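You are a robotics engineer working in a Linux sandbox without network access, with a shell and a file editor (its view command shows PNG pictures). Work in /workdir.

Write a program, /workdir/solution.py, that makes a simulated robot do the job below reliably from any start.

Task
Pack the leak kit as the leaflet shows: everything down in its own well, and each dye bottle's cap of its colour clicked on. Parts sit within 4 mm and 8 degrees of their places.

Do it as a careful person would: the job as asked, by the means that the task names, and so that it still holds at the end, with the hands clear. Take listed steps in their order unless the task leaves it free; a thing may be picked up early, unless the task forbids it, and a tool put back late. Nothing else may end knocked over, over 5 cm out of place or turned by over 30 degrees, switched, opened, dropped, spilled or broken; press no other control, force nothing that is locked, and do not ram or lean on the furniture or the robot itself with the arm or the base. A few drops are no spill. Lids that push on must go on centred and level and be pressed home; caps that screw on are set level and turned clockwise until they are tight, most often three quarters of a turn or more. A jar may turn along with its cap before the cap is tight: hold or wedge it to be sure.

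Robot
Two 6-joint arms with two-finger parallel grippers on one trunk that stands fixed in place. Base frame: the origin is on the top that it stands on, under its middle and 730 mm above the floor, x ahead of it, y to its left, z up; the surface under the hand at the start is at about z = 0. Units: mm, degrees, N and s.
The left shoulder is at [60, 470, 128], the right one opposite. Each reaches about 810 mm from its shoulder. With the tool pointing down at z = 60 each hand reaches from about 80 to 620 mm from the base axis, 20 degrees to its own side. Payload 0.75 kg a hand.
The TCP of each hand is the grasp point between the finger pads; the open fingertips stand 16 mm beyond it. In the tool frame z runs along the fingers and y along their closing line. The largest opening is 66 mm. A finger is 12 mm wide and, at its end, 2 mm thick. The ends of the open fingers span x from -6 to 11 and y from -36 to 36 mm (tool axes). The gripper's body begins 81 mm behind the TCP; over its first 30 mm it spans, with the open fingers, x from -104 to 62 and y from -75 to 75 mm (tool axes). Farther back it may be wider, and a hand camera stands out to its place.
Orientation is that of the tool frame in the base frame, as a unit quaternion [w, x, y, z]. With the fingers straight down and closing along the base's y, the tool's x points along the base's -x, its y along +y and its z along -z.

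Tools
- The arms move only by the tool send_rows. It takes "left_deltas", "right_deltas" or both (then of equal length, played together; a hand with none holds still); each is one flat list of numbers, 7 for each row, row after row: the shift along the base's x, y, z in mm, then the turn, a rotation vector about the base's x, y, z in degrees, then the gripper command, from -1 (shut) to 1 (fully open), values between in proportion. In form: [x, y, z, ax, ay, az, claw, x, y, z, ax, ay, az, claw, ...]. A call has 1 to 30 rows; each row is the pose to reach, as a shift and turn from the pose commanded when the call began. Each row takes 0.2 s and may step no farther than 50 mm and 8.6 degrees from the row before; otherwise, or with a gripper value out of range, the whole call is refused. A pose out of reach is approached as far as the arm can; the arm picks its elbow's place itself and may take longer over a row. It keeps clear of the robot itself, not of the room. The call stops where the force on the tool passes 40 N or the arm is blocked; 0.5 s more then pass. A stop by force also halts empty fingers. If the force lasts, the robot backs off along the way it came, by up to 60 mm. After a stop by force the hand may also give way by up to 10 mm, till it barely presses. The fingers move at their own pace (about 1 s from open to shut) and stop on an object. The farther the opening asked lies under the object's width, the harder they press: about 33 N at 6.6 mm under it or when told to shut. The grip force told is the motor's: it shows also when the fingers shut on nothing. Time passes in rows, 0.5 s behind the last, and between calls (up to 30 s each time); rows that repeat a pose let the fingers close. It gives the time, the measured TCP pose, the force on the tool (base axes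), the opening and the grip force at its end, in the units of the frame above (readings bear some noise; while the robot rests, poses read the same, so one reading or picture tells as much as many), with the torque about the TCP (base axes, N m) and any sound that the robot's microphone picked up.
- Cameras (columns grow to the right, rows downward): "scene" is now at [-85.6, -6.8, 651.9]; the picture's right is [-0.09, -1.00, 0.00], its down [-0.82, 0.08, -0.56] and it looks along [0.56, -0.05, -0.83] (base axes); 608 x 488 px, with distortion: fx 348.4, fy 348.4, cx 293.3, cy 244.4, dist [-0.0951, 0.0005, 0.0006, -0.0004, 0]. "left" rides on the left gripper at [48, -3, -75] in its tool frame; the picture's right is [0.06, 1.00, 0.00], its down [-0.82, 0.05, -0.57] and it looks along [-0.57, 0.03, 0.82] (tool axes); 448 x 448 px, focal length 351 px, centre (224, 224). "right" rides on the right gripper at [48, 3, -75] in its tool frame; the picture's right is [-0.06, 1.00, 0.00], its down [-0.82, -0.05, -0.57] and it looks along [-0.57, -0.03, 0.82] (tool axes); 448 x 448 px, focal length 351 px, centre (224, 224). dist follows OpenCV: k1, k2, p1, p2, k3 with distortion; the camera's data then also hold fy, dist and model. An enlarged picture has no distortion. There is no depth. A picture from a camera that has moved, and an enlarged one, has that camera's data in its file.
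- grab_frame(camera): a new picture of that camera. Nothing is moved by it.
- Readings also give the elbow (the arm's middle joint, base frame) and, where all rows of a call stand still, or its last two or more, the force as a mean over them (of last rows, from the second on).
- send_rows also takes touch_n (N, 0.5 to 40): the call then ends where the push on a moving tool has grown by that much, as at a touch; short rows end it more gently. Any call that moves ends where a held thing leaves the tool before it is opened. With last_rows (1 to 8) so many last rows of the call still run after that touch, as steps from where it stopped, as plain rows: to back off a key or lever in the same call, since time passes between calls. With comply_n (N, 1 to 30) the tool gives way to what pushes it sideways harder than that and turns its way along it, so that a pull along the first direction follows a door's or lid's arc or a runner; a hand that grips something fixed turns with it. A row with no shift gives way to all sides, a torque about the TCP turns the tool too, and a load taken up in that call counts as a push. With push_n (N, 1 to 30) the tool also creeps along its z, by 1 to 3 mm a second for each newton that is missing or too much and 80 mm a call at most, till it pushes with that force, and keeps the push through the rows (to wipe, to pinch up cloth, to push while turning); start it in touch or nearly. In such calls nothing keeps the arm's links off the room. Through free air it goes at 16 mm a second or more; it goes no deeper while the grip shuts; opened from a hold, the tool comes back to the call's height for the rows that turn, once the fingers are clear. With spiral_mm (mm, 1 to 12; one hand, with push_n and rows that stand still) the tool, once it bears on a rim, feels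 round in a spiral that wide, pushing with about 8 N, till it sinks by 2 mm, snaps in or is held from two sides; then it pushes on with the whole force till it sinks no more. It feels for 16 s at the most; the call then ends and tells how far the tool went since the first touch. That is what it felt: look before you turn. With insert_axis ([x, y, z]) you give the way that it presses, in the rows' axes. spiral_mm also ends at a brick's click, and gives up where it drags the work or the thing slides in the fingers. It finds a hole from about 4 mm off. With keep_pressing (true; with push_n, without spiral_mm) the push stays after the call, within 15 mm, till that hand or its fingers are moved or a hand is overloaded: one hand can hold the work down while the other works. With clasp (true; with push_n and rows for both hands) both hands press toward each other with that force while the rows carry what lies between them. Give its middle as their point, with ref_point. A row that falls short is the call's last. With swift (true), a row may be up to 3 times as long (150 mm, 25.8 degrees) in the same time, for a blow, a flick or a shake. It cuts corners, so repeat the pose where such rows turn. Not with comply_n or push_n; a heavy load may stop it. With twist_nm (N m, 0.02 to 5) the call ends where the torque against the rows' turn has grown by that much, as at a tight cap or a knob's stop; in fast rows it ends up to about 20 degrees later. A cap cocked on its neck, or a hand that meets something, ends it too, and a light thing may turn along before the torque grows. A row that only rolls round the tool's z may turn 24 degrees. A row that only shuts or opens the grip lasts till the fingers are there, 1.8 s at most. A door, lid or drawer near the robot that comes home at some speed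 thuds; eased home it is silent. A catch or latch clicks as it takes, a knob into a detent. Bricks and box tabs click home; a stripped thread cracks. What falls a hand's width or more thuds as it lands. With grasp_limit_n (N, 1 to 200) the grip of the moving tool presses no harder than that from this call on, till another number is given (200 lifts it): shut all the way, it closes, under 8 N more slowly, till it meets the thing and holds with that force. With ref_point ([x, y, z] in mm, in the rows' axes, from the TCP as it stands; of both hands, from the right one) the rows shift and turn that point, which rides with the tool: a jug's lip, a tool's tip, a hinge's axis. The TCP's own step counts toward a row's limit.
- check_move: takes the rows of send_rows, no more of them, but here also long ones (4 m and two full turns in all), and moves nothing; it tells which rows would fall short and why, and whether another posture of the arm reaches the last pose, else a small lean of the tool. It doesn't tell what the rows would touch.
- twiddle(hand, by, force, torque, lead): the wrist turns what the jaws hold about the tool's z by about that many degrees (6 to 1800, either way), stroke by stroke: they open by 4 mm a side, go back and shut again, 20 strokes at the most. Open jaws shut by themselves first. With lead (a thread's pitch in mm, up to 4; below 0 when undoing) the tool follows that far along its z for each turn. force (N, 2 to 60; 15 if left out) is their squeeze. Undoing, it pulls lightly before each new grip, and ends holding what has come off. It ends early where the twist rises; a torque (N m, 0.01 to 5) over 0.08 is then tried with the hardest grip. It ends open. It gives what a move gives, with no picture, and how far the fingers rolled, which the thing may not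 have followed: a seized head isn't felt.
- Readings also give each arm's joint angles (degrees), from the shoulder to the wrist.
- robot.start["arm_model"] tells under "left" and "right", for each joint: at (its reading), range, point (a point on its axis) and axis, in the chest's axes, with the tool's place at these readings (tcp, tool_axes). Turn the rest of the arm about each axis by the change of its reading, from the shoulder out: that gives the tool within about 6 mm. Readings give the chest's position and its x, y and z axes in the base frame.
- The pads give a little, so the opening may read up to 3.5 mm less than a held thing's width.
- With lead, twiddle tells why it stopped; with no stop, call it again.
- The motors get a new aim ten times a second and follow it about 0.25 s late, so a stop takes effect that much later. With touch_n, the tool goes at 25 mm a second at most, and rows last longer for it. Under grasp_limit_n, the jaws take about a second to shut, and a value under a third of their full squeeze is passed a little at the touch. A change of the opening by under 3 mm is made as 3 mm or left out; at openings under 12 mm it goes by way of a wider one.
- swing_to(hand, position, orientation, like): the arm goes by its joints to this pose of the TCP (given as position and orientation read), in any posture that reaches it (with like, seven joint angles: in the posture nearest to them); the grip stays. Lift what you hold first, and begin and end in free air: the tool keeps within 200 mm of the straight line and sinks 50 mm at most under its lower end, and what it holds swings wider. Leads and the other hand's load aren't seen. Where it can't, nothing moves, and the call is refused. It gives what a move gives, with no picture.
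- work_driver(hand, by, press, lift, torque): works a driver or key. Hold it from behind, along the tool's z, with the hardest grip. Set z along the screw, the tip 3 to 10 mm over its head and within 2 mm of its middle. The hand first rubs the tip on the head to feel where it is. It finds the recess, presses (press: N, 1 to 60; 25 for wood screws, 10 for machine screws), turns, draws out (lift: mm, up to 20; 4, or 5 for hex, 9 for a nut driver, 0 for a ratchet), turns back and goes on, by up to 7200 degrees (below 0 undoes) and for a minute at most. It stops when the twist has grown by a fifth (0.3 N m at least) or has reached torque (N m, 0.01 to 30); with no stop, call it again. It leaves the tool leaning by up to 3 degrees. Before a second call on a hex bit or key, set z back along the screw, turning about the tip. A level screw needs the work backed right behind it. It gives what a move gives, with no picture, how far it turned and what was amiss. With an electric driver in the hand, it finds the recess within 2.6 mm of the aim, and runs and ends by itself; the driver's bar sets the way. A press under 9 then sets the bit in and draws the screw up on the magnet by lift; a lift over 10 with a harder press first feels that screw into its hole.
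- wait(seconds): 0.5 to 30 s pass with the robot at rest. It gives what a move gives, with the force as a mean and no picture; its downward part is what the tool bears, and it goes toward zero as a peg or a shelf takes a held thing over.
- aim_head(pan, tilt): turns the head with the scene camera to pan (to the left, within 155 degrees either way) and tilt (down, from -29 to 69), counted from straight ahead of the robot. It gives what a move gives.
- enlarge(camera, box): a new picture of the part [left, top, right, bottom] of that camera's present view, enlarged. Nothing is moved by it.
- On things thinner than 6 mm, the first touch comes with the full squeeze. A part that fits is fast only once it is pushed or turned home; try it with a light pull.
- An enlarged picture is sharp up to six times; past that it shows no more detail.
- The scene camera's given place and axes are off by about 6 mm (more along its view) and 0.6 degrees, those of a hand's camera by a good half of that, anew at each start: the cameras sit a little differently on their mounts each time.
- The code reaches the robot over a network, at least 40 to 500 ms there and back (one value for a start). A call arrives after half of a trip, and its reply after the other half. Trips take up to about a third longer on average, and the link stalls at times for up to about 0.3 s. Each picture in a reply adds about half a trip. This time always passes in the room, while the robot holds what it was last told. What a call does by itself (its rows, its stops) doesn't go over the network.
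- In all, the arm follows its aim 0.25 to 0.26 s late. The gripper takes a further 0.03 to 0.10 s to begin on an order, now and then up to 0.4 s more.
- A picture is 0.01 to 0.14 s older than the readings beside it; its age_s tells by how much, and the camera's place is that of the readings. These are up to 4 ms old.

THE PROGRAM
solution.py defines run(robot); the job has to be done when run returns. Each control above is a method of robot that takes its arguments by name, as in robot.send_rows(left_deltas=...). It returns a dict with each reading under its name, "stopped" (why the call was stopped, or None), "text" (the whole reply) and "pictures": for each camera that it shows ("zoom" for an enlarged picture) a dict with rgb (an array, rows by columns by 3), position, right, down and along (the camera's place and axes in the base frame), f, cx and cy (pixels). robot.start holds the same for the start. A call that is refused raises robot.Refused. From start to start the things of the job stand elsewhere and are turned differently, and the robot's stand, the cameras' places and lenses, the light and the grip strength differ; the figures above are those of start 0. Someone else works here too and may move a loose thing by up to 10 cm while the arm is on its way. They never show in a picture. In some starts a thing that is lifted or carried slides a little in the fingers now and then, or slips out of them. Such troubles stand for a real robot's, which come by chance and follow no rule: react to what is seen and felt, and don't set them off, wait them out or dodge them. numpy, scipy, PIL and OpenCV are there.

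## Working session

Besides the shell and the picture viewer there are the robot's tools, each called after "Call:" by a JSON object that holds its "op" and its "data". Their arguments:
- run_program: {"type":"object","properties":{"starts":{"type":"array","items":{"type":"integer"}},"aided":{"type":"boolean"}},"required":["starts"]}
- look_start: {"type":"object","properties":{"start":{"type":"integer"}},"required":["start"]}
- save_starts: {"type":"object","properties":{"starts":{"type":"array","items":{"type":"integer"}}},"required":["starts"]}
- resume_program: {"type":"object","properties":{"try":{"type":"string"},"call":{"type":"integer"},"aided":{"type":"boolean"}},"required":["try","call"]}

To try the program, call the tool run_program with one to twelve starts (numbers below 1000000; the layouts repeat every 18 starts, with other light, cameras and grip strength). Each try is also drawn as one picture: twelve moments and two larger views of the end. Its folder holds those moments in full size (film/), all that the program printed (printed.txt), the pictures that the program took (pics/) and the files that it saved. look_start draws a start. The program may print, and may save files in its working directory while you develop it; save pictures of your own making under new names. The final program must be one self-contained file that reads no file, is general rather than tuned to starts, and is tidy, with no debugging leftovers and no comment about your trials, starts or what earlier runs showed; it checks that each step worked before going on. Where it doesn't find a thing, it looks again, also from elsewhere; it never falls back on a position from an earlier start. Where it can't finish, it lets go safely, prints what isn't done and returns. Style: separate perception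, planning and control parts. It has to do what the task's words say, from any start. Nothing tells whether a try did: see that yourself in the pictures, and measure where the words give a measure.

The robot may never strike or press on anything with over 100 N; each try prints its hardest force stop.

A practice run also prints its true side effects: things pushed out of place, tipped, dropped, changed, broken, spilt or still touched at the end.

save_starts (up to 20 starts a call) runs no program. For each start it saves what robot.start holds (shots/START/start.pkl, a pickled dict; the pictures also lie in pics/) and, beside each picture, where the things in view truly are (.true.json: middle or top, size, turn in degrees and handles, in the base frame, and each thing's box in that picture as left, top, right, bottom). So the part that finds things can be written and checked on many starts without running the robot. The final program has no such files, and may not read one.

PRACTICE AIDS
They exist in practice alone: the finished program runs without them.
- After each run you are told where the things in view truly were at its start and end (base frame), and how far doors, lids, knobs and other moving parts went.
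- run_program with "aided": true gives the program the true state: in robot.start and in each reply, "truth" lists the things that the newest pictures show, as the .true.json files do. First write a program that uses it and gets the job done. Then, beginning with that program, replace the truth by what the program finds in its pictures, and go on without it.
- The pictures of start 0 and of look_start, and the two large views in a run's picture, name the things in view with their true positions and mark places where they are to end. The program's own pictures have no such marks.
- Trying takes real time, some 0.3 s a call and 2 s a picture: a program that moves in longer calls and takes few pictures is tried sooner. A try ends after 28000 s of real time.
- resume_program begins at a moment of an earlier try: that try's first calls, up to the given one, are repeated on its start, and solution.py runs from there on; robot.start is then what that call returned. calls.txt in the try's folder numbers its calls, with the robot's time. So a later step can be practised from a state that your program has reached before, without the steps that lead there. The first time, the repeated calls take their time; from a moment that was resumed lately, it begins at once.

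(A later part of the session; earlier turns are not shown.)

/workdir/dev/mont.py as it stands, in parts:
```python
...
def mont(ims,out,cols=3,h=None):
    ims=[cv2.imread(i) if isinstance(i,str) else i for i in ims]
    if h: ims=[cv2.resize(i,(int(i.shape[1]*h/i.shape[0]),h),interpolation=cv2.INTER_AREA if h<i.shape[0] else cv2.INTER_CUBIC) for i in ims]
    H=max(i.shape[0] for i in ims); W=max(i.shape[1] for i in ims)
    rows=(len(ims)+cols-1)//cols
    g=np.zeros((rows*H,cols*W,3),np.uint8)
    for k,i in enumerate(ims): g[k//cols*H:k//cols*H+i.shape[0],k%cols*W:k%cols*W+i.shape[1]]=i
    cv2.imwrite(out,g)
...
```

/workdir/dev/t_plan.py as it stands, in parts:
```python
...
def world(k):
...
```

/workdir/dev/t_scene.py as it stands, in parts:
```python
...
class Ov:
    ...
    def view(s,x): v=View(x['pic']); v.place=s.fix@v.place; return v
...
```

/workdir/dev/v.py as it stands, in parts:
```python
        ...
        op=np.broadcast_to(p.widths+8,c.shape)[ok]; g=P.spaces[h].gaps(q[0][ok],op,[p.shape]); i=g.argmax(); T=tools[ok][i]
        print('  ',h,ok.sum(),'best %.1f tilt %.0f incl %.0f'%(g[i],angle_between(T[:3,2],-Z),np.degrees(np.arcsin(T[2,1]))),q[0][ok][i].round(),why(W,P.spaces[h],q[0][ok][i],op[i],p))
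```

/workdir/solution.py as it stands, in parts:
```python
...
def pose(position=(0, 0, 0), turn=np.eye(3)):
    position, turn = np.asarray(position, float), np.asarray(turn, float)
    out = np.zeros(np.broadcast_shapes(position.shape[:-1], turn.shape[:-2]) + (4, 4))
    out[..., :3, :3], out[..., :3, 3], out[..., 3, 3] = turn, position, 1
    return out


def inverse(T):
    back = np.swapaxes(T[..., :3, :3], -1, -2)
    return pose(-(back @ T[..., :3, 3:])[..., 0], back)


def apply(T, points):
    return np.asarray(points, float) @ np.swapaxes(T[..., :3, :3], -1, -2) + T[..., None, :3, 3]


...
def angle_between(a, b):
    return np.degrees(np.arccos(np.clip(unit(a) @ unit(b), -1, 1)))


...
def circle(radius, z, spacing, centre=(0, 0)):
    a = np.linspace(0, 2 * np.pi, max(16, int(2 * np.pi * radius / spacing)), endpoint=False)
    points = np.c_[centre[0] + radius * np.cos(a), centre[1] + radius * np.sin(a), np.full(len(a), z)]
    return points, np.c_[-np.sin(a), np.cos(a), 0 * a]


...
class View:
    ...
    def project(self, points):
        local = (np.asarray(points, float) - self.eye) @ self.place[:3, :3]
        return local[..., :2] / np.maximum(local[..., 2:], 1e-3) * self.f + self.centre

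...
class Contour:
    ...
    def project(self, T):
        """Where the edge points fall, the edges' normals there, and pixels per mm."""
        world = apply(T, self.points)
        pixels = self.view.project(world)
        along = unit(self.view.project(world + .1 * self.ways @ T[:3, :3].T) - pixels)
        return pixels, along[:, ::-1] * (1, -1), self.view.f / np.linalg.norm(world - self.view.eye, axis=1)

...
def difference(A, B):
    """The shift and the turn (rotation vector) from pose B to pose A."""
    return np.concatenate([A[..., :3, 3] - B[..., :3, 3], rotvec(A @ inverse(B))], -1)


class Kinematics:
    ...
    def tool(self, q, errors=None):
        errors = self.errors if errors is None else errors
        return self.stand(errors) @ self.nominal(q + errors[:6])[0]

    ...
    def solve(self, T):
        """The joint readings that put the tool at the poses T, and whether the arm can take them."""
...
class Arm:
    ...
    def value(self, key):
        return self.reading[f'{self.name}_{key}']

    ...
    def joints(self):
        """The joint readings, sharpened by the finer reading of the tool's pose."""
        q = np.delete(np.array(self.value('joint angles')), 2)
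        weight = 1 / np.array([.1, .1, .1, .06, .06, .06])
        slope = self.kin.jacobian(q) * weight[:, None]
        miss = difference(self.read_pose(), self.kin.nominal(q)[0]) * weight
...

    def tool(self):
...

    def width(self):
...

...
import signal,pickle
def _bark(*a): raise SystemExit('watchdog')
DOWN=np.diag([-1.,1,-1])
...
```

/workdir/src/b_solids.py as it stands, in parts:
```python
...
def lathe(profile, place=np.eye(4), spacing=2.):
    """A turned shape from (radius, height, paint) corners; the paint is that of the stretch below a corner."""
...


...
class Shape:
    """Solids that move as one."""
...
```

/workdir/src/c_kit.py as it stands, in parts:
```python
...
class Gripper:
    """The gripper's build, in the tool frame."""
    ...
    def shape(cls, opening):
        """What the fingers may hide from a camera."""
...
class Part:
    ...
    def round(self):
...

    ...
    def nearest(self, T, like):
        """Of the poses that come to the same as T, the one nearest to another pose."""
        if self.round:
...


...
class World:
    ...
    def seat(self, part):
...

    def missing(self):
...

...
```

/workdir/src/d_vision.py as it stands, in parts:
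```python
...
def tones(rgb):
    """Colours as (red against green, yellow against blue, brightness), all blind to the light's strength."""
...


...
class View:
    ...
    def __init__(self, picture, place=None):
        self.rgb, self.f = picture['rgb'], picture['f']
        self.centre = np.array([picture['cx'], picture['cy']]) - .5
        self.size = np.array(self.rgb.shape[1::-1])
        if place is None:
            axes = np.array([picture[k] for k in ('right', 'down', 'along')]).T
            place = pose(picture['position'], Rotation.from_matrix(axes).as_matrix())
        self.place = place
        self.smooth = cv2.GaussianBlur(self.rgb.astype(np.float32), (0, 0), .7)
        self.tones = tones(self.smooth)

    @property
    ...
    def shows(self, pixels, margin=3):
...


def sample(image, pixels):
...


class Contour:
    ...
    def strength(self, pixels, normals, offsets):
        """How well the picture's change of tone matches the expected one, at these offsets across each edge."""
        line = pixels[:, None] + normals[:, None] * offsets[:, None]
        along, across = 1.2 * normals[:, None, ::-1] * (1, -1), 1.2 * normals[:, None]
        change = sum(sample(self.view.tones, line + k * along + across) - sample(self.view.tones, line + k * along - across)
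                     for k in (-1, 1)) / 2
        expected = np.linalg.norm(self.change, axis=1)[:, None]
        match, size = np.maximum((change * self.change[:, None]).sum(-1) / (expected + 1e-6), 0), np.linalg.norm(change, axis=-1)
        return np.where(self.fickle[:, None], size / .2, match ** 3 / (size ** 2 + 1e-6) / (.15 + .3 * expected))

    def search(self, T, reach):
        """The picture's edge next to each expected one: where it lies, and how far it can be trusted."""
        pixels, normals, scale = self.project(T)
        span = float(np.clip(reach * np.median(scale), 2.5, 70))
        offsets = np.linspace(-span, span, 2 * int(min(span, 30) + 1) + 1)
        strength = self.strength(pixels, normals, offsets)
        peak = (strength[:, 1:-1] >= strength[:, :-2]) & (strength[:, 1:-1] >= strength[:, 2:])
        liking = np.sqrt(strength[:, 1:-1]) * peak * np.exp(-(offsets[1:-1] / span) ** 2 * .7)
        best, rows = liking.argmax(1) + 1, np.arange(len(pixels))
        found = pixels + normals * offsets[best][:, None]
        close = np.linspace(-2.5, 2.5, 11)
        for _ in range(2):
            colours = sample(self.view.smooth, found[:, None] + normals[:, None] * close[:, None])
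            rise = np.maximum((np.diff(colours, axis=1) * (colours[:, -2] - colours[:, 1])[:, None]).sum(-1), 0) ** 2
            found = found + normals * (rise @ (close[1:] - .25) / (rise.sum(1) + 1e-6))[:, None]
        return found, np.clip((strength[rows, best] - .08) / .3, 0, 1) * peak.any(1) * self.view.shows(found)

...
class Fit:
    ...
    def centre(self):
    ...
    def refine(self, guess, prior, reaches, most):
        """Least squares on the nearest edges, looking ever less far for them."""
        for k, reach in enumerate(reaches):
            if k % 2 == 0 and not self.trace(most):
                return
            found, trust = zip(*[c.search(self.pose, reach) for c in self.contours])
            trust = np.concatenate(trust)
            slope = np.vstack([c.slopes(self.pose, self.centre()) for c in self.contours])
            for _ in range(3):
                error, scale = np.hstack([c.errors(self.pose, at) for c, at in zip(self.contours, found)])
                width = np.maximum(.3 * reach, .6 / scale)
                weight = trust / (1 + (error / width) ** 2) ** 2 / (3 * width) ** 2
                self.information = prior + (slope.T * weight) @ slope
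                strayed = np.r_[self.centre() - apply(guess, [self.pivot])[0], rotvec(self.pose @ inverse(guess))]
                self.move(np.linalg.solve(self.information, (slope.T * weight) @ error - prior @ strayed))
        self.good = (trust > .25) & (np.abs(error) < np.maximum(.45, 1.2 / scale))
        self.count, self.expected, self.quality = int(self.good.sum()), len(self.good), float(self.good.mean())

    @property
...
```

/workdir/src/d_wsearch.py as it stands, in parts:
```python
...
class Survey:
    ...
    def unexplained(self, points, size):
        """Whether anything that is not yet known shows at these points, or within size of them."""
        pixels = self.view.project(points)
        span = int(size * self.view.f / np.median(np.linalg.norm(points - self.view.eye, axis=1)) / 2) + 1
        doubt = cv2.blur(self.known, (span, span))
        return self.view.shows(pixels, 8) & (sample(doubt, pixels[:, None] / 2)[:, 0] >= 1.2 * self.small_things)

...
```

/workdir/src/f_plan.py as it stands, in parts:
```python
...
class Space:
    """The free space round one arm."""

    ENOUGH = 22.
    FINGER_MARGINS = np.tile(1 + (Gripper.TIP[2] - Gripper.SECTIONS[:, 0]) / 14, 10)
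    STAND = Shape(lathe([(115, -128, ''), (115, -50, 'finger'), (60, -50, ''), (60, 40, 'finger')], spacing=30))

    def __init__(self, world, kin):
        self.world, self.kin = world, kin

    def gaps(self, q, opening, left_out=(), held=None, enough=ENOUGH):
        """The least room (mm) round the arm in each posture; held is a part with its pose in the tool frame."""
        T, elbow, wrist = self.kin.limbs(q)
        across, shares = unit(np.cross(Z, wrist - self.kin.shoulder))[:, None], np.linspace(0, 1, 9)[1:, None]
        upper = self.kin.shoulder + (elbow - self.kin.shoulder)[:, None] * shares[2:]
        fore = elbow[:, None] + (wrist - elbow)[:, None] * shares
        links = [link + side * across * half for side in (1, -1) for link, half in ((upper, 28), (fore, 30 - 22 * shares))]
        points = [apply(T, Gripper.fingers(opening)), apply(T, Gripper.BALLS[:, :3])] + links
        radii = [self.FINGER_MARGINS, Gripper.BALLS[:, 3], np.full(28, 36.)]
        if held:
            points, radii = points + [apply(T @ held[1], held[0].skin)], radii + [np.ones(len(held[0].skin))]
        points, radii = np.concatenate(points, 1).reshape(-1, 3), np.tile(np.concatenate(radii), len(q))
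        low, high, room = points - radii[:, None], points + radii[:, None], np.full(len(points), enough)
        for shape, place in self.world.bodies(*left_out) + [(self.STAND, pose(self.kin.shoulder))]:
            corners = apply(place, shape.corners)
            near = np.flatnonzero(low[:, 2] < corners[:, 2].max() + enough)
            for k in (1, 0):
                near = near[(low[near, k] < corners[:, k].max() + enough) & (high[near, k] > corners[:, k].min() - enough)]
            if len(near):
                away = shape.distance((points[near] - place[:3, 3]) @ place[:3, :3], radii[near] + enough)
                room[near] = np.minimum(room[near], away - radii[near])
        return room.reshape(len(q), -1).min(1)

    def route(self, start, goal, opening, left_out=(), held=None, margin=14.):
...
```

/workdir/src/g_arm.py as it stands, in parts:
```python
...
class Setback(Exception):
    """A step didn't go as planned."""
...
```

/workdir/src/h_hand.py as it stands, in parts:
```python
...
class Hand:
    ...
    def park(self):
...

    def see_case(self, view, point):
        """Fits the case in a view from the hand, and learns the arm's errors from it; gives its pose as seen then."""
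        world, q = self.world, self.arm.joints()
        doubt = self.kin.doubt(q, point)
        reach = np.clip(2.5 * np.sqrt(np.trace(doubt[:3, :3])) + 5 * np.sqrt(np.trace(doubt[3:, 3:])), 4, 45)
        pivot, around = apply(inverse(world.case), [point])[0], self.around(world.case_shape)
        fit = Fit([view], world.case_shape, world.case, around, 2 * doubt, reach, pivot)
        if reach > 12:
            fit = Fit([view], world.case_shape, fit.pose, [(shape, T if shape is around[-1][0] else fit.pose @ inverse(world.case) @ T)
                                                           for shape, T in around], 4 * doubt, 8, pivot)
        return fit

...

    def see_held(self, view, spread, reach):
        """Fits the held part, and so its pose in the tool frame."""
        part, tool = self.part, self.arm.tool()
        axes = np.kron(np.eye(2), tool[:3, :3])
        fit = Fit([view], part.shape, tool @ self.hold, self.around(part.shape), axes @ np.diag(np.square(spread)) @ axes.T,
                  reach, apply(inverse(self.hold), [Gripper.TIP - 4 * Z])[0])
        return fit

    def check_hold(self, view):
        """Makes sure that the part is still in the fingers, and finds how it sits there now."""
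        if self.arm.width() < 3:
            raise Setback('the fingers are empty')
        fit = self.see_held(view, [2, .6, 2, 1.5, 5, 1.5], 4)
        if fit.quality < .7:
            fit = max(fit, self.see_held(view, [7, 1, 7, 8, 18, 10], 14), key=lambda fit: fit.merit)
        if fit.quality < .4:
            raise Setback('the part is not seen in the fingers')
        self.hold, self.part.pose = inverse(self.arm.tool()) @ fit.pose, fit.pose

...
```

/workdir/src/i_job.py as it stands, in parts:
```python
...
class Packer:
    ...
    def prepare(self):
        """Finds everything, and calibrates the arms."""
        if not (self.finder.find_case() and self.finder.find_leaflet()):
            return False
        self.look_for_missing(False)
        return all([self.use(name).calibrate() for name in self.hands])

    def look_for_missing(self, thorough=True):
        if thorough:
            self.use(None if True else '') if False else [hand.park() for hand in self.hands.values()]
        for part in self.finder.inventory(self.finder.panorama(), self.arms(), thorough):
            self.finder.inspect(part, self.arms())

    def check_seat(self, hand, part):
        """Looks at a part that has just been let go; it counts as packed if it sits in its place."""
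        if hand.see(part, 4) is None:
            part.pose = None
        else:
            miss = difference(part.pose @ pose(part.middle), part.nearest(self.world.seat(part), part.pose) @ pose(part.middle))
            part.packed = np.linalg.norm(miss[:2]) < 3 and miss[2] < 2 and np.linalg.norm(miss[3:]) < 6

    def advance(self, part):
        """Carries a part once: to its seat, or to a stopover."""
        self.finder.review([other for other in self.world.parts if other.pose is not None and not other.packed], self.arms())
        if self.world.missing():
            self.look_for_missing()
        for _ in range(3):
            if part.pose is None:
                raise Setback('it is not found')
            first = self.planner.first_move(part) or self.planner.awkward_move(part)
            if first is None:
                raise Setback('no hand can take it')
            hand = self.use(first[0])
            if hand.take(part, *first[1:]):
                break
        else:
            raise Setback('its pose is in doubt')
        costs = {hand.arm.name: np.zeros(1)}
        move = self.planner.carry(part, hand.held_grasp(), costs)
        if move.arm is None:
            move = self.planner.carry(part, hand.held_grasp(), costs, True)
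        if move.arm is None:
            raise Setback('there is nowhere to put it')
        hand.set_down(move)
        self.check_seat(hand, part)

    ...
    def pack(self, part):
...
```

```bash
cd /workdir; cat > dev/hooks.py <<'E'


# ---------------- dev hooks ----------------
import signal,pickle,time,os,traceback,functools
np.set_printoptions(precision=1,suppress=True,linewidth=250)
_L=None; _S=dict(t=0,n=0,calls=0,truth=None); _MOVES=[]
def _log(*a):
    print('%4.0f #%d'%(_S['t'],_S['calls']),*[('%.2f'%x if isinstance(x,float) else x) for x in a],file=_L,flush=True)
def _bark(*a): raise SystemExit('watchdog')
def _draw(fit,tag):
    _S['n']+=1; im=fit.views[0].rgb[...,::-1].copy()
    if fit.expected and len(fit.contours):
        c=fit.contours[0]
        for p,g in zip(c.project(fit.pose)[0],fit.good): cv2.circle(im,tuple(np.round(p*8).astype(int).tolist()),8,(0,255,0) if g else (255,0,255),-1,cv2.LINE_AA,3)
    cv2.putText(im,'%d %s %.2f'%(_S['n'],tag,fit.quality),(3,14),0,.5,(255,255,255),1,cv2.LINE_AA)
    cv2.imwrite('d%04d.jpg'%_S['n'],im,[1,80]); return 'd%d q%.2f/%d'%(_S['n'],fit.quality,fit.expected)
class _Robot:
    def __init__(s,r): s.r=r; s.start=r.start; s.Refused=r.Refused
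    def __getattr__(s,k):
        def f(**a):
            out=getattr(s.r,k)(**a); _S['calls']+=1; _S['t']=out.get('time_s',_S['t'])
            if out.get('stopped'): _log('STOPPED',out['stopped'])
            for line in out['text'].split('\n'):
                if any(w in line.lower() for w in('sound','click','thud','heard')) and k!='enlarge': _log('SOUND',line[:200])
            if out.get('truth'): _S['truth']=out['truth']
            return out
        return f
def _wrap(cls,name,after=None,before=None):
    old=getattr(cls,name)
    @functools.wraps(old)
    def new(s,*a,**k):
        t=time.process_time(); pre=before(s,*a,**k) if before else None
        r=old(s,*a,**k); _S['dt']=time.process_time()-t
        if after: after(s,r,pre,*a,**k)
        return r
    setattr(cls,name,new)
def _true(part):
    ts=[t for t in _S['truth'] or [] if t['name'].split()[-1]==part.name.split()[-1]]
    if not ts or part.pose is None: return ''
    t=min(ts,key=lambda t:np.linalg.norm(t['centre']-part.centre())); return 'TRUE %s tilt %s yaw %s'%(np.array(t['centre'])-apply(part.pose,[part.shape.middle])[0],t['tilt'],t['yaw'])
_old_best=best_fit
def best_fit(views,part,guess,around,spread,reach):
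    f=_old_best(views,part,guess,around,spread,reach); _log('   fit',part.name,_draw(f,part.name),difference(f.pose@pose(part.middle),guess@pose(part.middle))); return f
_wrap(Hand,'see_case',lambda s,f,_,v,p:_log('   case',_draw(f,'case'),difference(f.pose@pose(f.pivot),s.world.case@pose(f.pivot))))
_wrap(Hand,'see_held',lambda s,f,_,v,sp,r:_log('   held',_draw(f,'held'),difference(inverse(s.arm.tool())@f.pose@pose(f.pivot),s.hold@pose(f.pivot)),'w',s.arm.width()))
_wrap(Hand,'calibrate',lambda s,r,_,*a:_log('calibrated',s.arm.name,len(s.kin.sightings),s.kin.errors))
_wrap(Hand,'take',lambda s,r,_,p,*a:_log('  taken',r,_true(p)),lambda s,p,T,g:_log('TAKE',p.name,s.arm.name,p.centre(),'tilt %.0f'%angle_between(T[:3,2],-Z),'w',float(g.widths),'q',s.kin.solve(T)[0]))
_wrap(Hand,'set_down',None,lambda s,m:_log('SET',s.part.name,'final' if m.final else m.target[:3,3],'cost',float(m.cost),'tilt %.0f'%angle_between(m.tool[:3,2],-Z),'lift %.1f'%(m.tool@s.hold-m.target)[2,3],'q',s.kin.solve(m.tool)[0]))
_wrap(Arm,'settle',lambda s,r,n,*a,**k:_log('   settle',n[1][:3],'->',r,_S['calls']-n[0]),lambda s,g,p,*a,**k:(_S['calls'],difference(g@pose(p),s.tool()@pose(p))))
_wrap(Arm,'play',lambda s,r,pre,aims,**k:_MOVES.append(dict(h=s.name,call=_S['calls'],q0=pre[0],a0=pre[1],q=s.joints(),a=s.aim,n=len(aims),way=s.way)),lambda s,*a,**k:(s.joints(),s.aim))
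_wrap(Arm,'grip',lambda s,r,_,o,*a:_log('   grip',float(o),'->',s.width(),s.value('grip_force')))
_wrap(Space,'route',lambda s,r,_,*a,**k:_log('   route',None if r is None else len(r),_S['dt']) if r is None or len(r)>1 else 0)
_wrap(Planner,'first_move',lambda s,r,_,p:_log('   plan',p.name,r is not None,_S['dt']) if _S['dt']>1.5 or r is None else 0)
_wrap(Finder,'review',lambda s,r,_,*a:_log('GONE',[p.name for p in r]) if r else 0)
_wrap(Finder,'inventory',lambda s,r,_,*a:_log('FOUND',[(p.name,p.centre().round().tolist()) for p in r] if len(r)<8 else len(r),'missing',[p.name for p in s.world.missing()],_S['dt']))
_wrap(Packer,'check_seat',lambda s,r,_,h,p:_log('PACKED' if p.packed else 'NOT SEATED',p.name,None if p.pose is None else difference(p.pose@pose(p.middle),p.nearest(s.world.seat(p),p.pose)@pose(p.middle)),_true(p)))
def _init(s,*a): _log('SETBACK',*a); Exception.__init__(s,*a)
Setback.__init__=_init
_run=run
def run(robot):
    global _L
    _L=open('log.txt','w'); signal.signal(signal.SIGALRM,_bark); signal.alarm(_WATCH); t=time.time()
    try: (_main if '_main' in globals() else _run)(_Robot(robot))
    except BaseException: traceback.print_exc(file=_L); print(traceback.format_exc()[-900:])
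    finally: pickle.dump(_MOVES,open('moves.pkl','wb')); _log('END real %.0f cpu %.0f'%(time.time()-t,time.process_time())); signal.alarm(0)
E
cat > build.sh <<'E'
#!/bin/bash
# build.sh            -> clean solution.py ;  build.sh WATCHDOG_S [extra.py] -> dev build with hooks
cd /workdir; cat src/*.py > solution.py
if [ -n "$1" ]; then cat dev/hooks.py >> solution.py; echo "_WATCH=$1" >> solution.py; [ -n "$2" ] && cat "$2" >> solution.py; fi
python3 -c "import runpy; runpy.run_path('/workdir/solution.py')" && echo built $(wc -l < solution.py)
E
chmod +x build.sh
sed -i "s/            self.use(None if True else '') if False else \[hand.park() for hand in self.hands.values()\]/            for hand in self.hands.values():\n                hand.park()/" src/i_job.py
cat > dev/x1.py <<'E'
def _main(robot):
    P=Packer(robot); print(P.prepare())
    for p in P.world.parts[:7]: P.pack(p)
    for h in P.hands.values(): h.park()
E
./build.sh 1500 dev/x1.py
```

```text
built 1913
```

Call:
{"op": "run_program", "data": {"starts": [7], "aided": true}}

```text
start 7: the program ran to its end; ended at 157 s after 103 calls; force stops 0; side effects: none; picture: runs/012_start7/film.png
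truly, at the start (base frame, mm): widest drain bung middle [638.0, 416.0, 37.0], turned -55.0 degrees; wide drain bung middle [282.0, -174.0, 28.0], turned 146.0 degrees; narrow drain bung middle [309.0, 353.0, 37.0], turned 11.0 degrees; narrowest drain bung middle [595.0, -172.0, 37.0], turned 7.0 degrees; dye bottle middle [465.0, 386.0, 48.0], turned 21.0 degrees; dye bottle middle [364.0, -115.0, 48.0], turned 46.0 degrees; dye bottle middle [422.0, 281.0, 48.0], turned 124.0 degrees; sniffer bell middle [323.0, -294.0, 38.0], turned -24.0 degrees; pressure gauge middle [545.0, -312.0, 25.0], turned 175.0 degrees; smoke pellet pack middle [492.0, 471.0, 30.0], turned -6.0 degrees; purple torch middle [605.0, -60.0, 31.0], turned 90.0 degrees; long listening rod middle [605.0, 95.0, 26.0], turned 90.0 degrees; short listening rod middle [606.0, 250.0, 26.0], turned 90.0 degrees; bottle cap middle [638.0, -314.0, 22.0], turned 159.0 degrees; bottle cap middle [650.0, 347.0, 22.0], turned 119.0 degrees; bottle cap middle [391.0, -301.0, 22.0], turned -164.0 degrees
truly, at the end (base frame, mm): widest drain bung middle [638.0, 417.0, 37.0], turned -62.0 degrees; wide drain bung middle [282.0, -174.0, 28.0], turned 146.0 degrees; narrow drain bung middle [309.0, 353.0, 37.0], turned 11.0 degrees; narrowest drain bung middle [595.0, -172.0, 37.0], turned 7.0 degrees; dye bottle middle [465.0, 386.0, 48.0], turned 21.0 degrees; dye bottle middle [364.0, -115.0, 48.0], turned 46.0 degrees; dye bottle middle [422.0, 281.0, 48.0], turned 124.0 degrees; sniffer bell middle [323.0, -294.0, 38.0], turned -24.0 degrees; pressure gauge middle [545.0, -312.0, 25.0], turned 175.0 degrees; smoke pellet pack middle [492.0, 471.0, 30.0], turned -6.0 degrees; purple torch middle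 [605.0, -60.0, 31.0], turned 90.0 degrees; long listening rod middle [605.0, 95.0, 26.0], turned 90.0 degrees; short listening rod middle [606.0, 250.0, 26.0], turned 90.0 degrees; bottle cap middle [638.0, -314.0, 22.0], turned 159.0 degrees; bottle cap middle [650.0, 347.0, 22.0], turned 119.0 degrees; bottle cap middle [391.0, -301.0, 22.0], turned -164.0 degrees
True
widest bung: the part is not seen in the fingers
tion.py", line 898, in likely_poses
    here = places[(nearest == k) & survey.unexplained(middle, shape.reach)]
                                   ~~~~~~~~~~~~~~~~~~^^^^^^^^^^^^^^^^^^^^^
  File "solution.py", line 863, in unexplained
    return self.view.shows(pixels, 8) & (sample(doubt, pixels[:, None] / 2)[:, 0] >= 1.2 * self.small_things)
                                         ~~~~~~^^^^^^^^^^^^^^^^^^^^^^^^^^^^
  File "solution.py", line 655, in sample
    return cv2.remap(image, pixels[..., 0], pixels[..., 1], cv2.INTER_LINEAR, borderMode=cv2.BORDER_REPLICATE)
           ~~~~~~~~~^^^^^^^^^^^^^^^^^^^^^^^^^^^^^^^^^^^^^^^^^^^^^^^^^^^^^^^^^^^^^^^^^^^^^^^^^^^^^^^^^^^^^^^^^^
cv2.error: OpenCV(4.12.0) /io/opencv/modules/imgproc/src/imgwarp.cpp:1713: error: (-215:Assertion failed) dst.cols < SHRT_MAX && dst.rows < SHRT_MAX && src.cols < SHRT_MAX && src.rows < SHRT_MAX in function 'remap'
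```

```bash
cd /workdir/runs/012_start7; ls | head -50 | tr '\n' ' '; cat log.txt | cut -c1-170 | grep -v '^  ' | head -70
```

```text
calls.txt d0001.jpg d0002.jpg d0003.jpg d0004.jpg d0005.jpg d0006.jpg d0007.jpg d0008.jpg d0009.jpg d0010.jpg d0011.jpg d0012.jpg d0013.jpg d0014.jpg d0015.jpg d0016.jpg d0017.jpg d0018.jpg d0019.jpg d0020.jpg d0021.jpg d0022.jpg d0023.jpg d0024.jpg d0025.jpg d0026.jpg d0027.jpg d0028.jpg d0029.jpg d0030.jpg d0031.jpg d0032.jpg d0033.jpg d0034.jpg d0035.jpg d0036.jpg d0037.jpg d0038.jpg film film.png log.txt moves.pkl pics printed.txt solution.py  104 #67    case d27 q0.79/512 [ 0.  -0.3 -0.3 -0.2 -0.1 -0. ]
 111 #70    case d28 q0.87/530 [ 0.7 -0.   0.4 -0.1 -0.   0. ]
 114 #73    case d29 q0.88/487 [ 0.1  0.   0.3 -0.  -0.  -0. ]
 114 #73    route 2 0.01
 121 #76    case d30 q0.87/673 [ 0.1  0.2  0.1 -0.  -0.1 -0. ]
 121 #76 calibrated right 7 [ 0.5 -0.2  0.1 -0.9  0.9 -1.1 -0.7  2.3  1.1  0.2  0.2  0.  -1.3  0.8 -1.5 -0.3  0.3  0.2]
 128 #80 TAKE widest bung left [632.8 420.8  37. ] tilt 51 w 16.90 q [-5.5 34.1 90.1 65.6 39.4 77.4]
 132 #82    fit widest bung d31 q0.48/223 [-1.8 -1.9  0.1 -1.7  0.8 -2.3]
 132 #82    fit widest bung d32 q0.60/218 [ -2.6  -1.5   1.7  -1.9   1.9 -11.6]
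 135 #84    fit widest bung d33 q0.73/139 [-0.2 -0.3 -0.   0.1  0.2 -1. ]
 135 #84   taken False TRUE [ 8.  -3.  -1.6] tilt 0 yaw -55.0
 135 #84 TAKE widest bung left [630.  419.   38.6] tilt 51 w 16.90 q [-8.2 39.3 79.8 57.9 55.1 78.6]
 135 #84    route None 0.10
 137 #86    fit widest bung d34 q0.62/226 [ 0.6 -0.6 -0.2 -0.2  0.1 -1.6]
 137 #86    fit widest bung d35 q0.62/226 [ 0.6 -0.6 -0.3 -0.2  0.2 -2. ]
 139 #88    fit widest bung d36 q0.72/139 [-0.6  0.6 -0.   0.1 -0.1  2. ]
 142 #90    settle [ 1.3 -1.5 -0.4] -> [-0.6  0.2  0.4 -0.   0.3 -0.1] 1
 143 #91    grip 0.00 -> 11.00 26.00
 147 #94    held d37 q0.32/76 [-0.  -0.1  0.1  0.  -1.  -0.1] w 10.10
 147 #94    held d38 q0.38/80 [-1.2 -0.2  1.9 -1.5 -2.3 -0.3] w 10.10
 147 #94 SETBACK the part is not seen in the fingers
 148 #95    grip 20.60 -> 20.20 0.10
Traceback (most recent call last):
cv2.error: OpenCV(4.12.0) /io/opencv/modules/imgproc/src/imgwarp.cpp:1713: error: (-215:Assertion failed) dst.cols < SHRT_MAX && dst.rows < SHRT_MAX && src.cols < SHRT_MA

 156 #103 END real 153 cpu 10
```

```bash
cd /workdir/runs/012_start7; head -26 log.txt | cut -c1-150 | grep -v ' fit '; cat > /workdir/dev/show.py <<'E'
import sys; sys.path.insert(0,'/workdir/dev'); from mont import mont; import glob
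d=glob.glob('/workdir/runs/%s*'%sys.argv[1])[0]; N=sys.argv[2:]
mont([d+'/d%04d.jpg'%int(n) for n in N],'/workdir/tmp/m.png',min(4,len(N)),400 if len(N)>2 else 448)
E
python3 /workdir/dev/show.py 012 31 33 36 38
```

```text
  11 #11 FOUND 16 missing [] 5.14
  11 #27    route None 0.01
  11 #27    route 2 0.01
  32 #30    case d17 q0.86/743 [ 2.5  5.1 -3.8  3.3 -1.6 -2.4]
  34 #33    case d18 q0.84/746 [ 0.2 -0.3  0.1  0.  -0.  -0.1]
  40 #36    case d19 q0.89/674 [ 8.8  0.9  0.5 -0.3  0.6 -0.5]
  50 #40    case d20 q0.91/561 [ 0.2 -1.9  1.2  0.1 -0.1  0.1]
  54 #43    case d21 q0.84/399 [-0.9 -0.  -1.6 -0.   0.1 -0.1]
  64 #47    case d22 q0.80/390 [ 0.2  0.1  0.3 -0.1 -0.   0. ]
  67 #50    case d23 q0.85/501 [ 1.  -0.1  0.1  0.3  0.   0.1]
```

View /workdir/tmp/m.png

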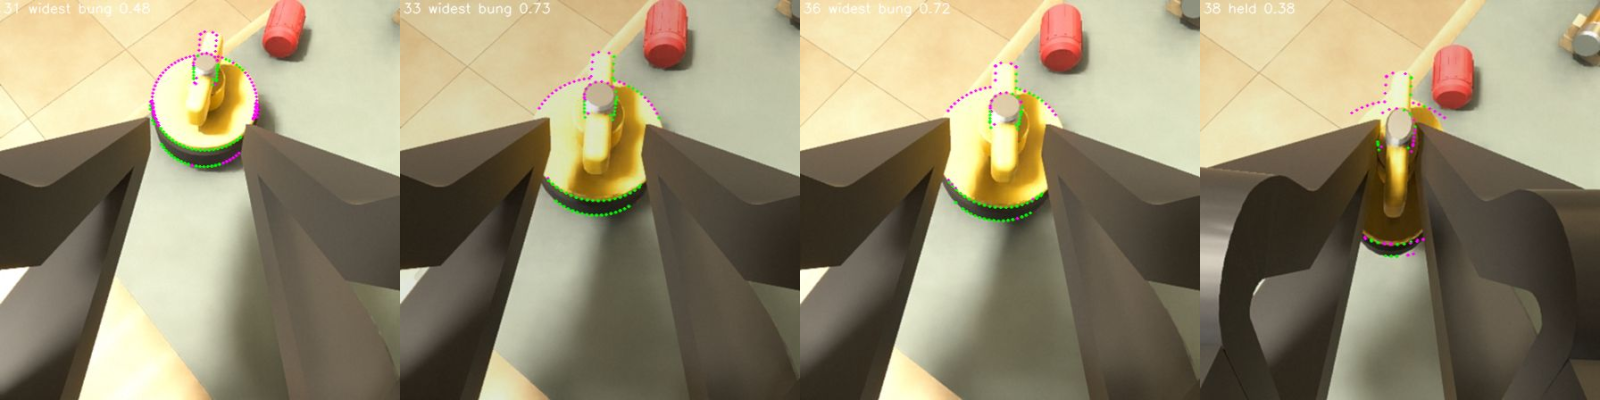

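```bash
cd /workdir; df -h . | tail -1; python3 - <<'E'
s=open('src/d_vision.py').read()
s=s.replace("        self.tones = tones(self.smooth)\n","        self.tones = np.dstack([tones(self.smooth), np.clip((self.smooth[..., 1] - 215) / 25, 0, 1)])  # the last is glare\n")
a=s.index("        change = sum(sample(self.view.tones"); b=s.index("    def search(self, T, reach):")
s=s[:a]+'''        sides = [sum(sample(self.view.tones, line + k * along + side * across) for k in (-1, 1)) / 2 for side in (1, -1)]
        change, glare = (sides[0] - sides[1])[..., :3], np.maximum(*sides)[..., 3]
        expected = np.linalg.norm(self.change, axis=1)[:, None]
        match, size = np.maximum((change * self.change[:, None]).sum(-1) / (expected + 1e-6), 0), np.linalg.norm(change, axis=-1)
        foreseen = match ** 3 / (size ** 2 + 1e-6) / (.15 + .3 * expected)
        return np.where(self.fickle[:, None], size / .2, np.maximum(foreseen, glare * np.minimum(size / .2, .5)))

    def dazzled(self, T):
        """Which edges lie in glare on both sides."""
        pixels, normals, _ = self.project(T)
        return sample(self.view.tones, pixels[:, None] + normals[:, None] * np.array([[-3], [3]]))[..., 3].min(1) > .7

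'''+s[b:]
s=s.replace("        self.count, self.expected, self.quality = int(self.good.sum()), len(self.good), float(self.good.mean())\n",
"        self.count = int(self.good.sum())\n        self.expected = int((self.good | ~np.concatenate([c.dazzled(self.pose) for c in self.contours])).sum())\n        self.quality = self.count / max(self.expected, 12)\n")
open('src/d_vision.py','w').write(s)
s=open('src/d_wsearch.py').read()
s=s.replace('''        doubt = cv2.blur(self.known, (span, span))
        return self.view.shows(pixels, 8) & (sample(doubt, pixels[:, None] / 2)[:, 0] >= 1.2 * self.small_things)''','''        u, v = np.clip(pixels / 2, 0, self.view.size // 2 - 1).astype(int).T
        return self.view.shows(pixels, 8) & (cv2.blur(self.known, (span, span))[v, u] >= 1.2 * self.small_things - 1e-3)''')
open('src/d_wsearch.py','w').write(s)
s=open('src/f_plan.py').read()
s=s.replace("    STAND = Shape(lathe([(115, -128, ''), (115, -50, 'finger'), (60, -50, ''), (60, 40, 'finger')], spacing=30))\n","")
s=s.replace(" + [(self.STAND, pose(self.kin.shoulder))]:",":")
s=s.replace("        return room.reshape(len(q), -1).min(1)\n","        own = np.linalg.norm(apply(T, Gripper.BALLS[:, :3])[..., :2] - self.kin.shoulder[:2], axis=-1).min(1) - 85\n        return np.minimum(room.reshape(len(q), -1).min(1), own)\n")
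open('src/f_plan.py','w').write(s)
s=open('src/h_hand.py').read()
s=s.replace("if fit.quality < .4:\n            raise Setback('the part is not seen","if fit.quality < .25:\n            raise Setback('the part is not seen")
open('src/h_hand.py','w').write(s)
s=open('dev/hooks.py').read()
s=s.replace("    cv2.imwrite('d%04d.jpg'","""    v=fit.views[0]; W=_S['world']; names={id(p.shape):p.name for p in W.parts}; names[id(W.case_shape)]='case'; names[id(W.leaflet_shape)]='leaflet'; names.update({id(f):k for k,f in enumerate(W.fixtures)})
    pickle.dump(dict(tag=tag,png=cv2.imencode('.png',v.rgb)[1],f=v.f,centre=v.centre,place=v.place,shape=names[id(fit.shape)],pose=fit.pose,pivot=fit.pivot,args=fit._args,truth=_S['truth'],case=W.case,
        around=[(names.get(id(s),getattr(s,'_opening',None)),T) for s,T in fit.around]),open('f%04d.pkl'%_S['n'],'wb'))
    cv2.imwrite('d%04d.jpg'""")
s=s.replace("_old_best=best_fit","""_wrap(World,'__init__',lambda s,*a:_S.update(world=s))
_wrap(Fit,'__init__',lambda s,r,_,views,shape,guess,around,spread,reach=4.,*a,**k:setattr(s,'_args',(guess,spread,reach)))
_gs=Gripper.shape.__func__
def _gshape(c,o): r=_gs(c,o); r._opening=float(o); return r
Gripper.shape=classmethod(_gshape)
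_old_best=best_fit""")
open('dev/hooks.py','w').write(s)
E
./build.sh 2500
```

```text
/dev/vda        252G  2.3G   79G   3% /
built 1925
```

Call:
{"op": "run_program", "data": {"starts": [7,10], "aided": true}}

```text
start 7: the program ran to its end; ended at 1724 s after 1089 calls; force stops 4, the hardest at 43 N; side effects: none; picture: runs/013_start7/film.png
truly, at the start (base frame, mm): widest drain bung middle [638.0, 416.0, 37.0], turned -55.0 degrees; wide drain bung middle [282.0, -174.0, 28.0], turned 146.0 degrees; narrow drain bung middle [309.0, 353.0, 37.0], turned 11.0 degrees; narrowest drain bung middle [595.0, -172.0, 37.0], turned 7.0 degrees; dye bottle middle [465.0, 386.0, 48.0], turned 21.0 degrees; dye bottle middle [364.0, -115.0, 48.0], turned 46.0 degrees; dye bottle middle [422.0, 281.0, 48.0], turned 124.0 degrees; sniffer bell middle [323.0, -294.0, 38.0], turned -24.0 degrees; pressure gauge middle [545.0, -312.0, 25.0], turned 175.0 degrees; smoke pellet pack middle [492.0, 471.0, 30.0], turned -6.0 degrees; purple torch middle [605.0, -60.0, 31.0], turned 90.0 degrees; long listening rod middle [605.0, 95.0, 26.0], turned 90.0 degrees; short listening rod middle [606.0, 250.0, 26.0], turned 90.0 degrees; bottle cap middle [638.0, -314.0, 22.0], turned 159.0 degrees; bottle cap middle [650.0, 347.0, 22.0], turned 119.0 degrees; bottle cap middle [391.0, -301.0, 22.0], turned -164.0 degrees
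truly, at the end (base frame, mm): widest drain bung middle [369.0, -38.0, 63.0], turned 82.0 degrees; wide drain bung middle [334.0, -915.0, 21.0], turned -16.0 degrees; narrow drain bung middle [369.0, 86.0, 56.0], turned 96.0 degrees; narrowest drain bung middle [595.0, -172.0, 37.0], turned 7.0 degrees; dye bottle middle [465.0, 386.0, 48.0], turned 21.0 degrees; dye bottle middle [364.0, -115.0, 48.0], turned 46.0 degrees; dye bottle middle [422.0, 281.0, 48.0], turned 124.0 degrees; sniffer bell middle [366.0, 197.0, 64.0], turned -57.0 degrees; pressure gauge middle [435.0, 125.0, 51.0], turned 91.0 degrees; smoke pellet pack middle [504.0, 299.0, 30.0], turned 1.0 degrees; purple torch middle [605.0, -60.0, 31.0], turned 90.0 degrees; long listening rod middle [606.0, 95.0, 26.0], turned 90.0 degrees; short listening rod middle [606.0, 250.0, 26.0], turned 90.0 degrees; bottle cap middle [637.0, -316.0, 22.0], turned -110.0 degrees; bottle cap middle [648.0, 346.0, 22.0], turned -149.0 degrees; bottle cap middle [391.0, -303.0, 22.0], turned -74.0 degrees
 part is not seen in the fingers
widest bung: the part is not seen in the fingers
widest bung: it is not found
widest bung: it is not found
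wide bung: the fingers did not close on it
wide bung: the part is not seen in the fingers
wide bung: the part is not seen in the fingers
wide bung: the fingers did not close on it
wide bung: the fingers did not close on it
narrow bung: the part is not seen in the fingers
narrow bung: the part is not seen in the fingers
narrow bung: it is not where it was
narrow bung: the part is not seen in the fingers
narrowest bung: it is not where it was
narrowest bung: it is not where it was
narrowest bung: it is not where it was
narrowest bung: it is not where it was
narrowest bung: it is not where it was
pack: its pose is in doubt
pack: stopped in row 1 (left hand): the force on the tool passed its limit at 40 N (the readings are from after the stop); the commanded pose is now the measured one
gauge: it does not go in
gauge: it is not where it was
gauge: it is not where it was
gauge: stopped in row 1 (left hand): the force on the tool passed its limit at 43 N (the readings are from after the stop); the commanded pose is now the measured one
bell: stopped in row 4 (right hand): the force on the tool passed its limit at 40 N (the readings are from after the stop); the commanded pose is now the measured one
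bell: it is not where it was
bell: it is not where it was
bell: stopped in row 1 (left hand): the force on the tool passed its limit at 40 N (the readings are from after the stop); the commanded pose is now the measured one
bell: it is not found
e "solution.py", line 1028, in search
    guesses += likely_poses(surveys, part.shape, poses, world.ground(thorough), 6 if least > .6 else 12, 15)
               ~~~~~~~~~~~~^^^^^^^^^^^^^^^^^^^^^^^^^^^^^^^^^^^^^^^^^^^^^^^^^^^^^^^^^^^^^^^^^^^^^^^^^^^^^^^^^
  File "solution.py", line 916, in likely_poses
    near = [other for other in kept if np.linalg.norm(apply(other[1] - triple[1], [shape.middle])) < apart]
                                       ~~~~~~~~~~~~~~^^^^^^^^^^^^^^^^^^^^^^^^^^^^^^^^^^^^^^^^^^^^^
    def _norm_dispatcher(x, ord=None, axis=None, keepdims=None):
    
  File "solution.py", line 1860, in _bark
    def _bark(*a): raise SystemExit('watchdog')
                   ^^^^^^^^^^^^^^^^^^^^^^^^^^^^
SystemExit: watchdog

start 10: the program ran to its end; ended at 1283 s after 915 calls; force stops 4, the hardest at 45 N; side effects: kit bung narrow on the floor; picture: runs/013_start10/film.png
truly, at the start (base frame, mm): widest drain bung middle [549.0, 168.0, 37.0], turned -18.0 degrees; wide drain bung middle [365.0, -300.0, 37.0], turned 90.0 degrees; narrow drain bung middle [273.0, 210.0, 25.0], turned 40.0 degrees; narrowest drain bung middle [457.0, -343.0, 37.0], turned 171.0 degrees; dye bottle middle [345.0, 319.0, 48.0], turned 64.0 degrees; dye bottle middle [284.0, -322.0, 36.0], turned -119.0 degrees; dye bottle middle [331.0, 199.0, 48.0], turned 170.0 degrees; sniffer bell middle [624.0, -460.0, 38.0], turned -24.0 degrees; pressure gauge middle [476.0, -466.0, 25.0], turned -14.0 degrees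; smoke pellet pack middle [607.0, 282.0, 30.0], turned 82.0 degrees; purple torch middle [605.0, -210.0, 31.0], turned 90.0 degrees; long listening rod middle [605.0, -55.0, 26.0], turned 90.0 degrees; short listening rod middle [605.0, 100.0, 26.0], turned 90.0 degrees; bottle cap middle [655.0, -134.0, 22.0], turned -106.0 degrees; bottle cap middle [507.0, 260.0, 22.0], turned 70.0 degrees; bottle cap middle [541.0, -258.0, 22.0], turned 94.0 degrees
truly, at the end (base frame, mm): widest drain bung middle [339.0, -184.0, 49.0], turned -106.0 degrees; wide drain bung middle [330.0, -301.0, 37.0], turned 90.0 degrees; narrowest drain bung middle [332.0, -25.0, 52.0], turned 81.0 degrees; dye bottle middle [294.0, 321.0, 48.0], turned 66.0 degrees; dye bottle middle [262.0, -322.0, 36.0], turned -120.0 degrees; dye bottle middle [284.0, 200.0, 48.0], turned 172.0 degrees; sniffer bell middle [330.0, 47.0, 52.0], turned 88.0 degrees; pressure gauge middle [399.0, -19.0, 40.0], turned 91.0 degrees; smoke pellet pack middle [394.0, 58.0, 42.0], turned 92.0 degrees; purple torch middle [488.0, -158.0, 52.0], turned 92.0 degrees; long listening rod middle [482.0, -1.0, 47.0], turned 91.0 degrees; short listening rod middle [518.0, 0.0, 19.0], turned 90.0 degrees; bottle cap middle [463.0, 266.0, 22.0], turned -15.0 degrees; bottle cap middle [513.0, -248.0, 22.0], turned 10.0 degrees; leak kit job board middle [447.0, -63.0, 16.0], turned 92.0 degrees; leak kit case middle [395.0, -65.0, 29.0], turned 92.0 degrees
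the force on the tool passed its limit at 40 N (the readings are from after the stop); the commanded pose is now the measured one
wide bung: the part is not seen in the fingers
wide bung: the part is not seen in the fingers
wide bung: the part is not seen in the fingers
wide bung: the part is not seen in the fingers
wide bung: the part is not seen in the fingers
narrow bung: the fingers did not close on it
narrow bung: it is not found
narrow bung: it is not found
narrow bung: it is not found
narrow bung: it is not found
narrowest bung: the part is not seen in the fingers
narrowest bung: stopped in row 1 (right hand): the force on the tool passed its limit at 40 N (the readings are from after the stop); the commanded pose is now the measured one
narrowest bung: it is not found
narrowest bung: it is not found
narrowest bung: it is not found
gauge: it is not where it was
gauge: it is not where it was
gauge: it is not where it was
gauge: stopped in row 1 (right hand): the force on the tool passed its limit at 45 N (the readings are from after the stop); the commanded pose is now the measured one
long rod: stopped in row 1 (right hand): the force on the tool passed its limit at 42 N (the readings are from after the stop); the commanded pose is now the measured one
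long rod: it is not found
long rod: it is not found
long rod: it is not found
long rod: it is not found
short rod: stopped in row 4 (left hand): the held thing left the tool; the commanded pose is now the measured one
short rod: it is not found
short rod: it is not found
short rod: it is not found
torch: out of reach
^^^^^^^^^^^^^^^^^^^^^^^^^^
  File "solution.py", line 1479, in glide
    raise Setback('out of reach')
<run_path>.Setback: out of reach

During handling of the above exception, another exception occurred:

Traceback (most recent call last):
  File "solution.py", line 1922, in run
    try: (_main if '_main' in globals() else _run)(_Robot(robot))
         ~~~~~~~~~~~~~~~~~~~~~~~~~~~~~~~~~~~~~~~~~^^^^^^^^^^^^^^^
  File "solution.py", line 1848, in run
    packer.pack(part)
    ~~~~~~~~~~~^^^^^^
  File "solution.py", line 1839, in pack
    self.recover(part)
    ~~~~~~~~~~~~^^^^^^
  File "solution.py", line 1828, in recover
    hand.let_go()
    ~~~~~~~~~~~^^
  File "solution.py", line 1694, in let_go
    arm.glide(arm.tool() @ pose(-35 * Z))
    ~~~~~~~~~^^^^^^^^^^^^^^^^^^^^^^^^^^^^
  File "solution.py", line 1479, in glide
    raise Setback('out of reach')
<run_path>.Setback: out of reach
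```

```bash
cd /workdir/runs/013_start10; grep -v -E '^ +[0-9]+ #[0-9]+    fit .* d([0-9]|1[0-6]) ' log.txt | cut -c1-150 | sed -n '17,75p'
```

```text
 102 #75 calibrated right 7 [ -1.4   0.2  -0.1   4.6  -2.4   1.3 -16.2  -1.    2.7   0.2  -0.1  -0.1   1.5  -0.4   1.1  -0.2  -0.2  -0.1]
 106 #79 TAKE widest bung left [546.9 170.5  36.7] tilt 53 w 16.90 q [ 38.6  27.8 102.3 -93.2  17.2 106.8]
 111 #81    fit widest bung d31 q0.66/299 [ 0.  -0.7  1.8 -0.8  0.8  3. ]
 111 #81    fit widest bung d32 q0.70/289 [-1.3 -0.6  2.5 -1.   1.  -4.5]
 113 #83    fit widest bung d33 q0.71/263 [-1.1 -0.1 -0.  -0.2  0.1  1.3]
 117 #88    settle [ 1.3 -0.6 -1. ] -> [-1.2  0.1 -1.2  0.3  0.5 -0.2] 4
 118 #89    grip 0.00 -> 10.70 30.10
 121 #92    held d34 q0.11/247 [-1.  -0.1  0.4  0.  -1.8 -0.1] w 10.30
 121 #92    held d35 q0.21/249 [-1.6 -0.1  2.4  4.  -2.9 -9.1] w 10.30
 121 #92 SETBACK the part is not seen in the fingers
 122 #93    grip 20.80 -> 21.40 0.00
 129 #101 FOUND [('widest bung', [551.0, 174.0, 37.0])] missing [] 1.60
 129 #102    fit widest bung d36 q0.85/311 [-0.4 -0.2 -0.2  1.  -2.5  0.1]
 129 #102 TAKE widest bung left [550.7 173.9  36.7] tilt 52 w 16.90 q [ 37.9  27.9 102.  -92.8  16.5 105.7]
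 136 #104    fit widest bung d37 q0.67/297 [-0.9 -0.7  2.1 -0.9  0.8 -0.2]
 136 #104    fit widest bung d38 q0.67/308 [-1.7 -0.5  2.5 -1.3  0.9  3. ]
 137 #106    fit widest bung d39 q0.73/259 [-1.2  0.3  0.2 -0.   0.1  1.4]
 142 #110    settle [ 0.9 -0.2 -1.3] -> [-0.2 -0.1  0.   0.3  0.1 -0.3] 3
 142 #111    grip 0.00 -> 11.00 31.00
 145 #114    held d40 q0.13/248 [-2.   0.   0.2 -0.  -2.   0. ] w 10.60
 145 #114    held d41 q0.16/247 [-2.5 -0.3 -2.3  5.4 -6.7 -7.1] w 10.60
 145 #114 SETBACK the part is not seen in the fingers
 146 #115    grip 21.10 -> 21.50 0.00
 153 #123 FOUND [('widest bung', [550.0, 173.0, 37.0])] missing [] 1.53
 153 #124    fit widest bung d42 q0.79/324 [-0.4 -0.1 -0.2  0.9 -2.7 -0.4]
 153 #124 TAKE widest bung left [550.1 173.2  36.9] tilt 53 w 16.90 q [ 46.8  37.8  83.7 -67.4  51.7 107.6]
 159 #126    fit widest bung d43 q0.68/285 [-1.5  0.5  1.7 -0.2  1.  -1.3]
 159 #126    fit widest bung d44 q0.73/283 [ -2.    0.2   2.    0.4   1.3 -10.4]
 161 #128    fit widest bung d45 q0.67/268 [-0.6 -0.3  0.2 -0.6 -0.  -2.1]
 161 #128    fit widest bung d46 q0.67/267 [-0.6 -0.3  0.3 -0.7 -0.  -1.3]
 164 #131    settle [ 2.1  1.9 -1.1] -> [-0.2  0.2 -0.   0.2 -0.1  0.1] 2
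 165 #132    grip 0.00 -> 11.20 30.50
 168 #135    held d47 q0.13/252 [-2.4 -0.   0.4  0.1 -1.6 -0.2] w 10.40
 168 #135    held d48 q0.20/248 [-2.7 -0.2 -2.4  3.3 -6.2 -7.2] w 10.40
 168 #135 SETBACK the part is not seen in the fingers
 169 #136    grip 20.90 -> 21.40 0.00
 176 #144 FOUND [('widest bung', [549.0, 173.0, 37.0])] missing [] 1.55
 176 #145    fit widest bung d49 q0.79/321 [-0.2 -0.1 -0.1  1.  -2.7  0. ]
 176 #145 TAKE widest bung left [549.1 172.8  36.8] tilt 53 w 16.90 q [ 47.2  38.5  82.3 -66.4  53.7 107.8]
 182 #147    fit widest bung d50 q0.66/296 [-1.4  0.9  1.8 -0.2  0.9  0.5]
 182 #147    fit widest bung d51 q0.69/289 [-2.   0.7  2.   0.1  1.2 -7.4]
 184 #149    fit widest bung d52 q0.65/285 [-0.7 -0.7  0.5 -0.3 -0.  -0.6]
 184 #149    fit widest bung d53 q0.66/291 [-0.7 -0.7  0.5 -0.3  0.1 -3. ]
 186 #151    settle [ 3.  -0.6 -0.5] -> [ 0.1  0.3 -0.2  0.3 -0.3  0.5] 1
 187 #152    grip 0.00 -> 11.30 31.00
 190 #155    held d54 q0.17/252 [-0.6  0.1 -0.2  0.1 -1.4  0. ] w 10.70
 190 #155    held d55 q0.26/245 [-0.8  0.  -0.5  2.7 -2.4 -7.7] w 10.70
 190 #155   taken True TRUE [ 2.7  2.4 -3.3] tilt 1 yaw -11.0
 190 #155 SET widest bung final cost 5.33 tilt 48 lift -0.0 q [ 59.6  61.1  32.6  27.1  45.7 -47.6]
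 190 #155    route 2 0.05
 196 #157    held d56 q0.25/228 [ 0.1 -0.2 -0.3  0.2 -0.1 -0.2] w 10.60
 196 #157    held d57 q0.27/231 [ 0.3  0.  -0.2  1.1  0.9 -1.9] w 10.60
 196 #157    case d58 q0.91/114 [ 0.1  0.1  0.2  0.  -0.1 -0. ]
 200 #160    settle [-0.3 -0.7  2.3] -> [-0.1 -0.1 -0.8  0.5  0.2 -0.3] 2
 200 #161    held d59 q0.26/222 [-0.   0.   0.3  0.1 -0.1 -0.1] w 10.60
 200 #161    held d60 q0.25/219 [-0.  -0.   0.4  1.2 -0.2  0.8] w 10.60
 200 #161    case d61 q0.82/125 [ 0.3  0.3  0.2  0.  -0.1 -0. ]
 205 #165    settle [ 2.1  1.6 -3.3] -> [ 1.   1.9 -2.6  1.  -0.8 -0.5] 3
 206 #167    held d62 q0.29/227 [ 0.4 -0.1  0.2  0.2 -4.3 -0.3] w 10.40
```

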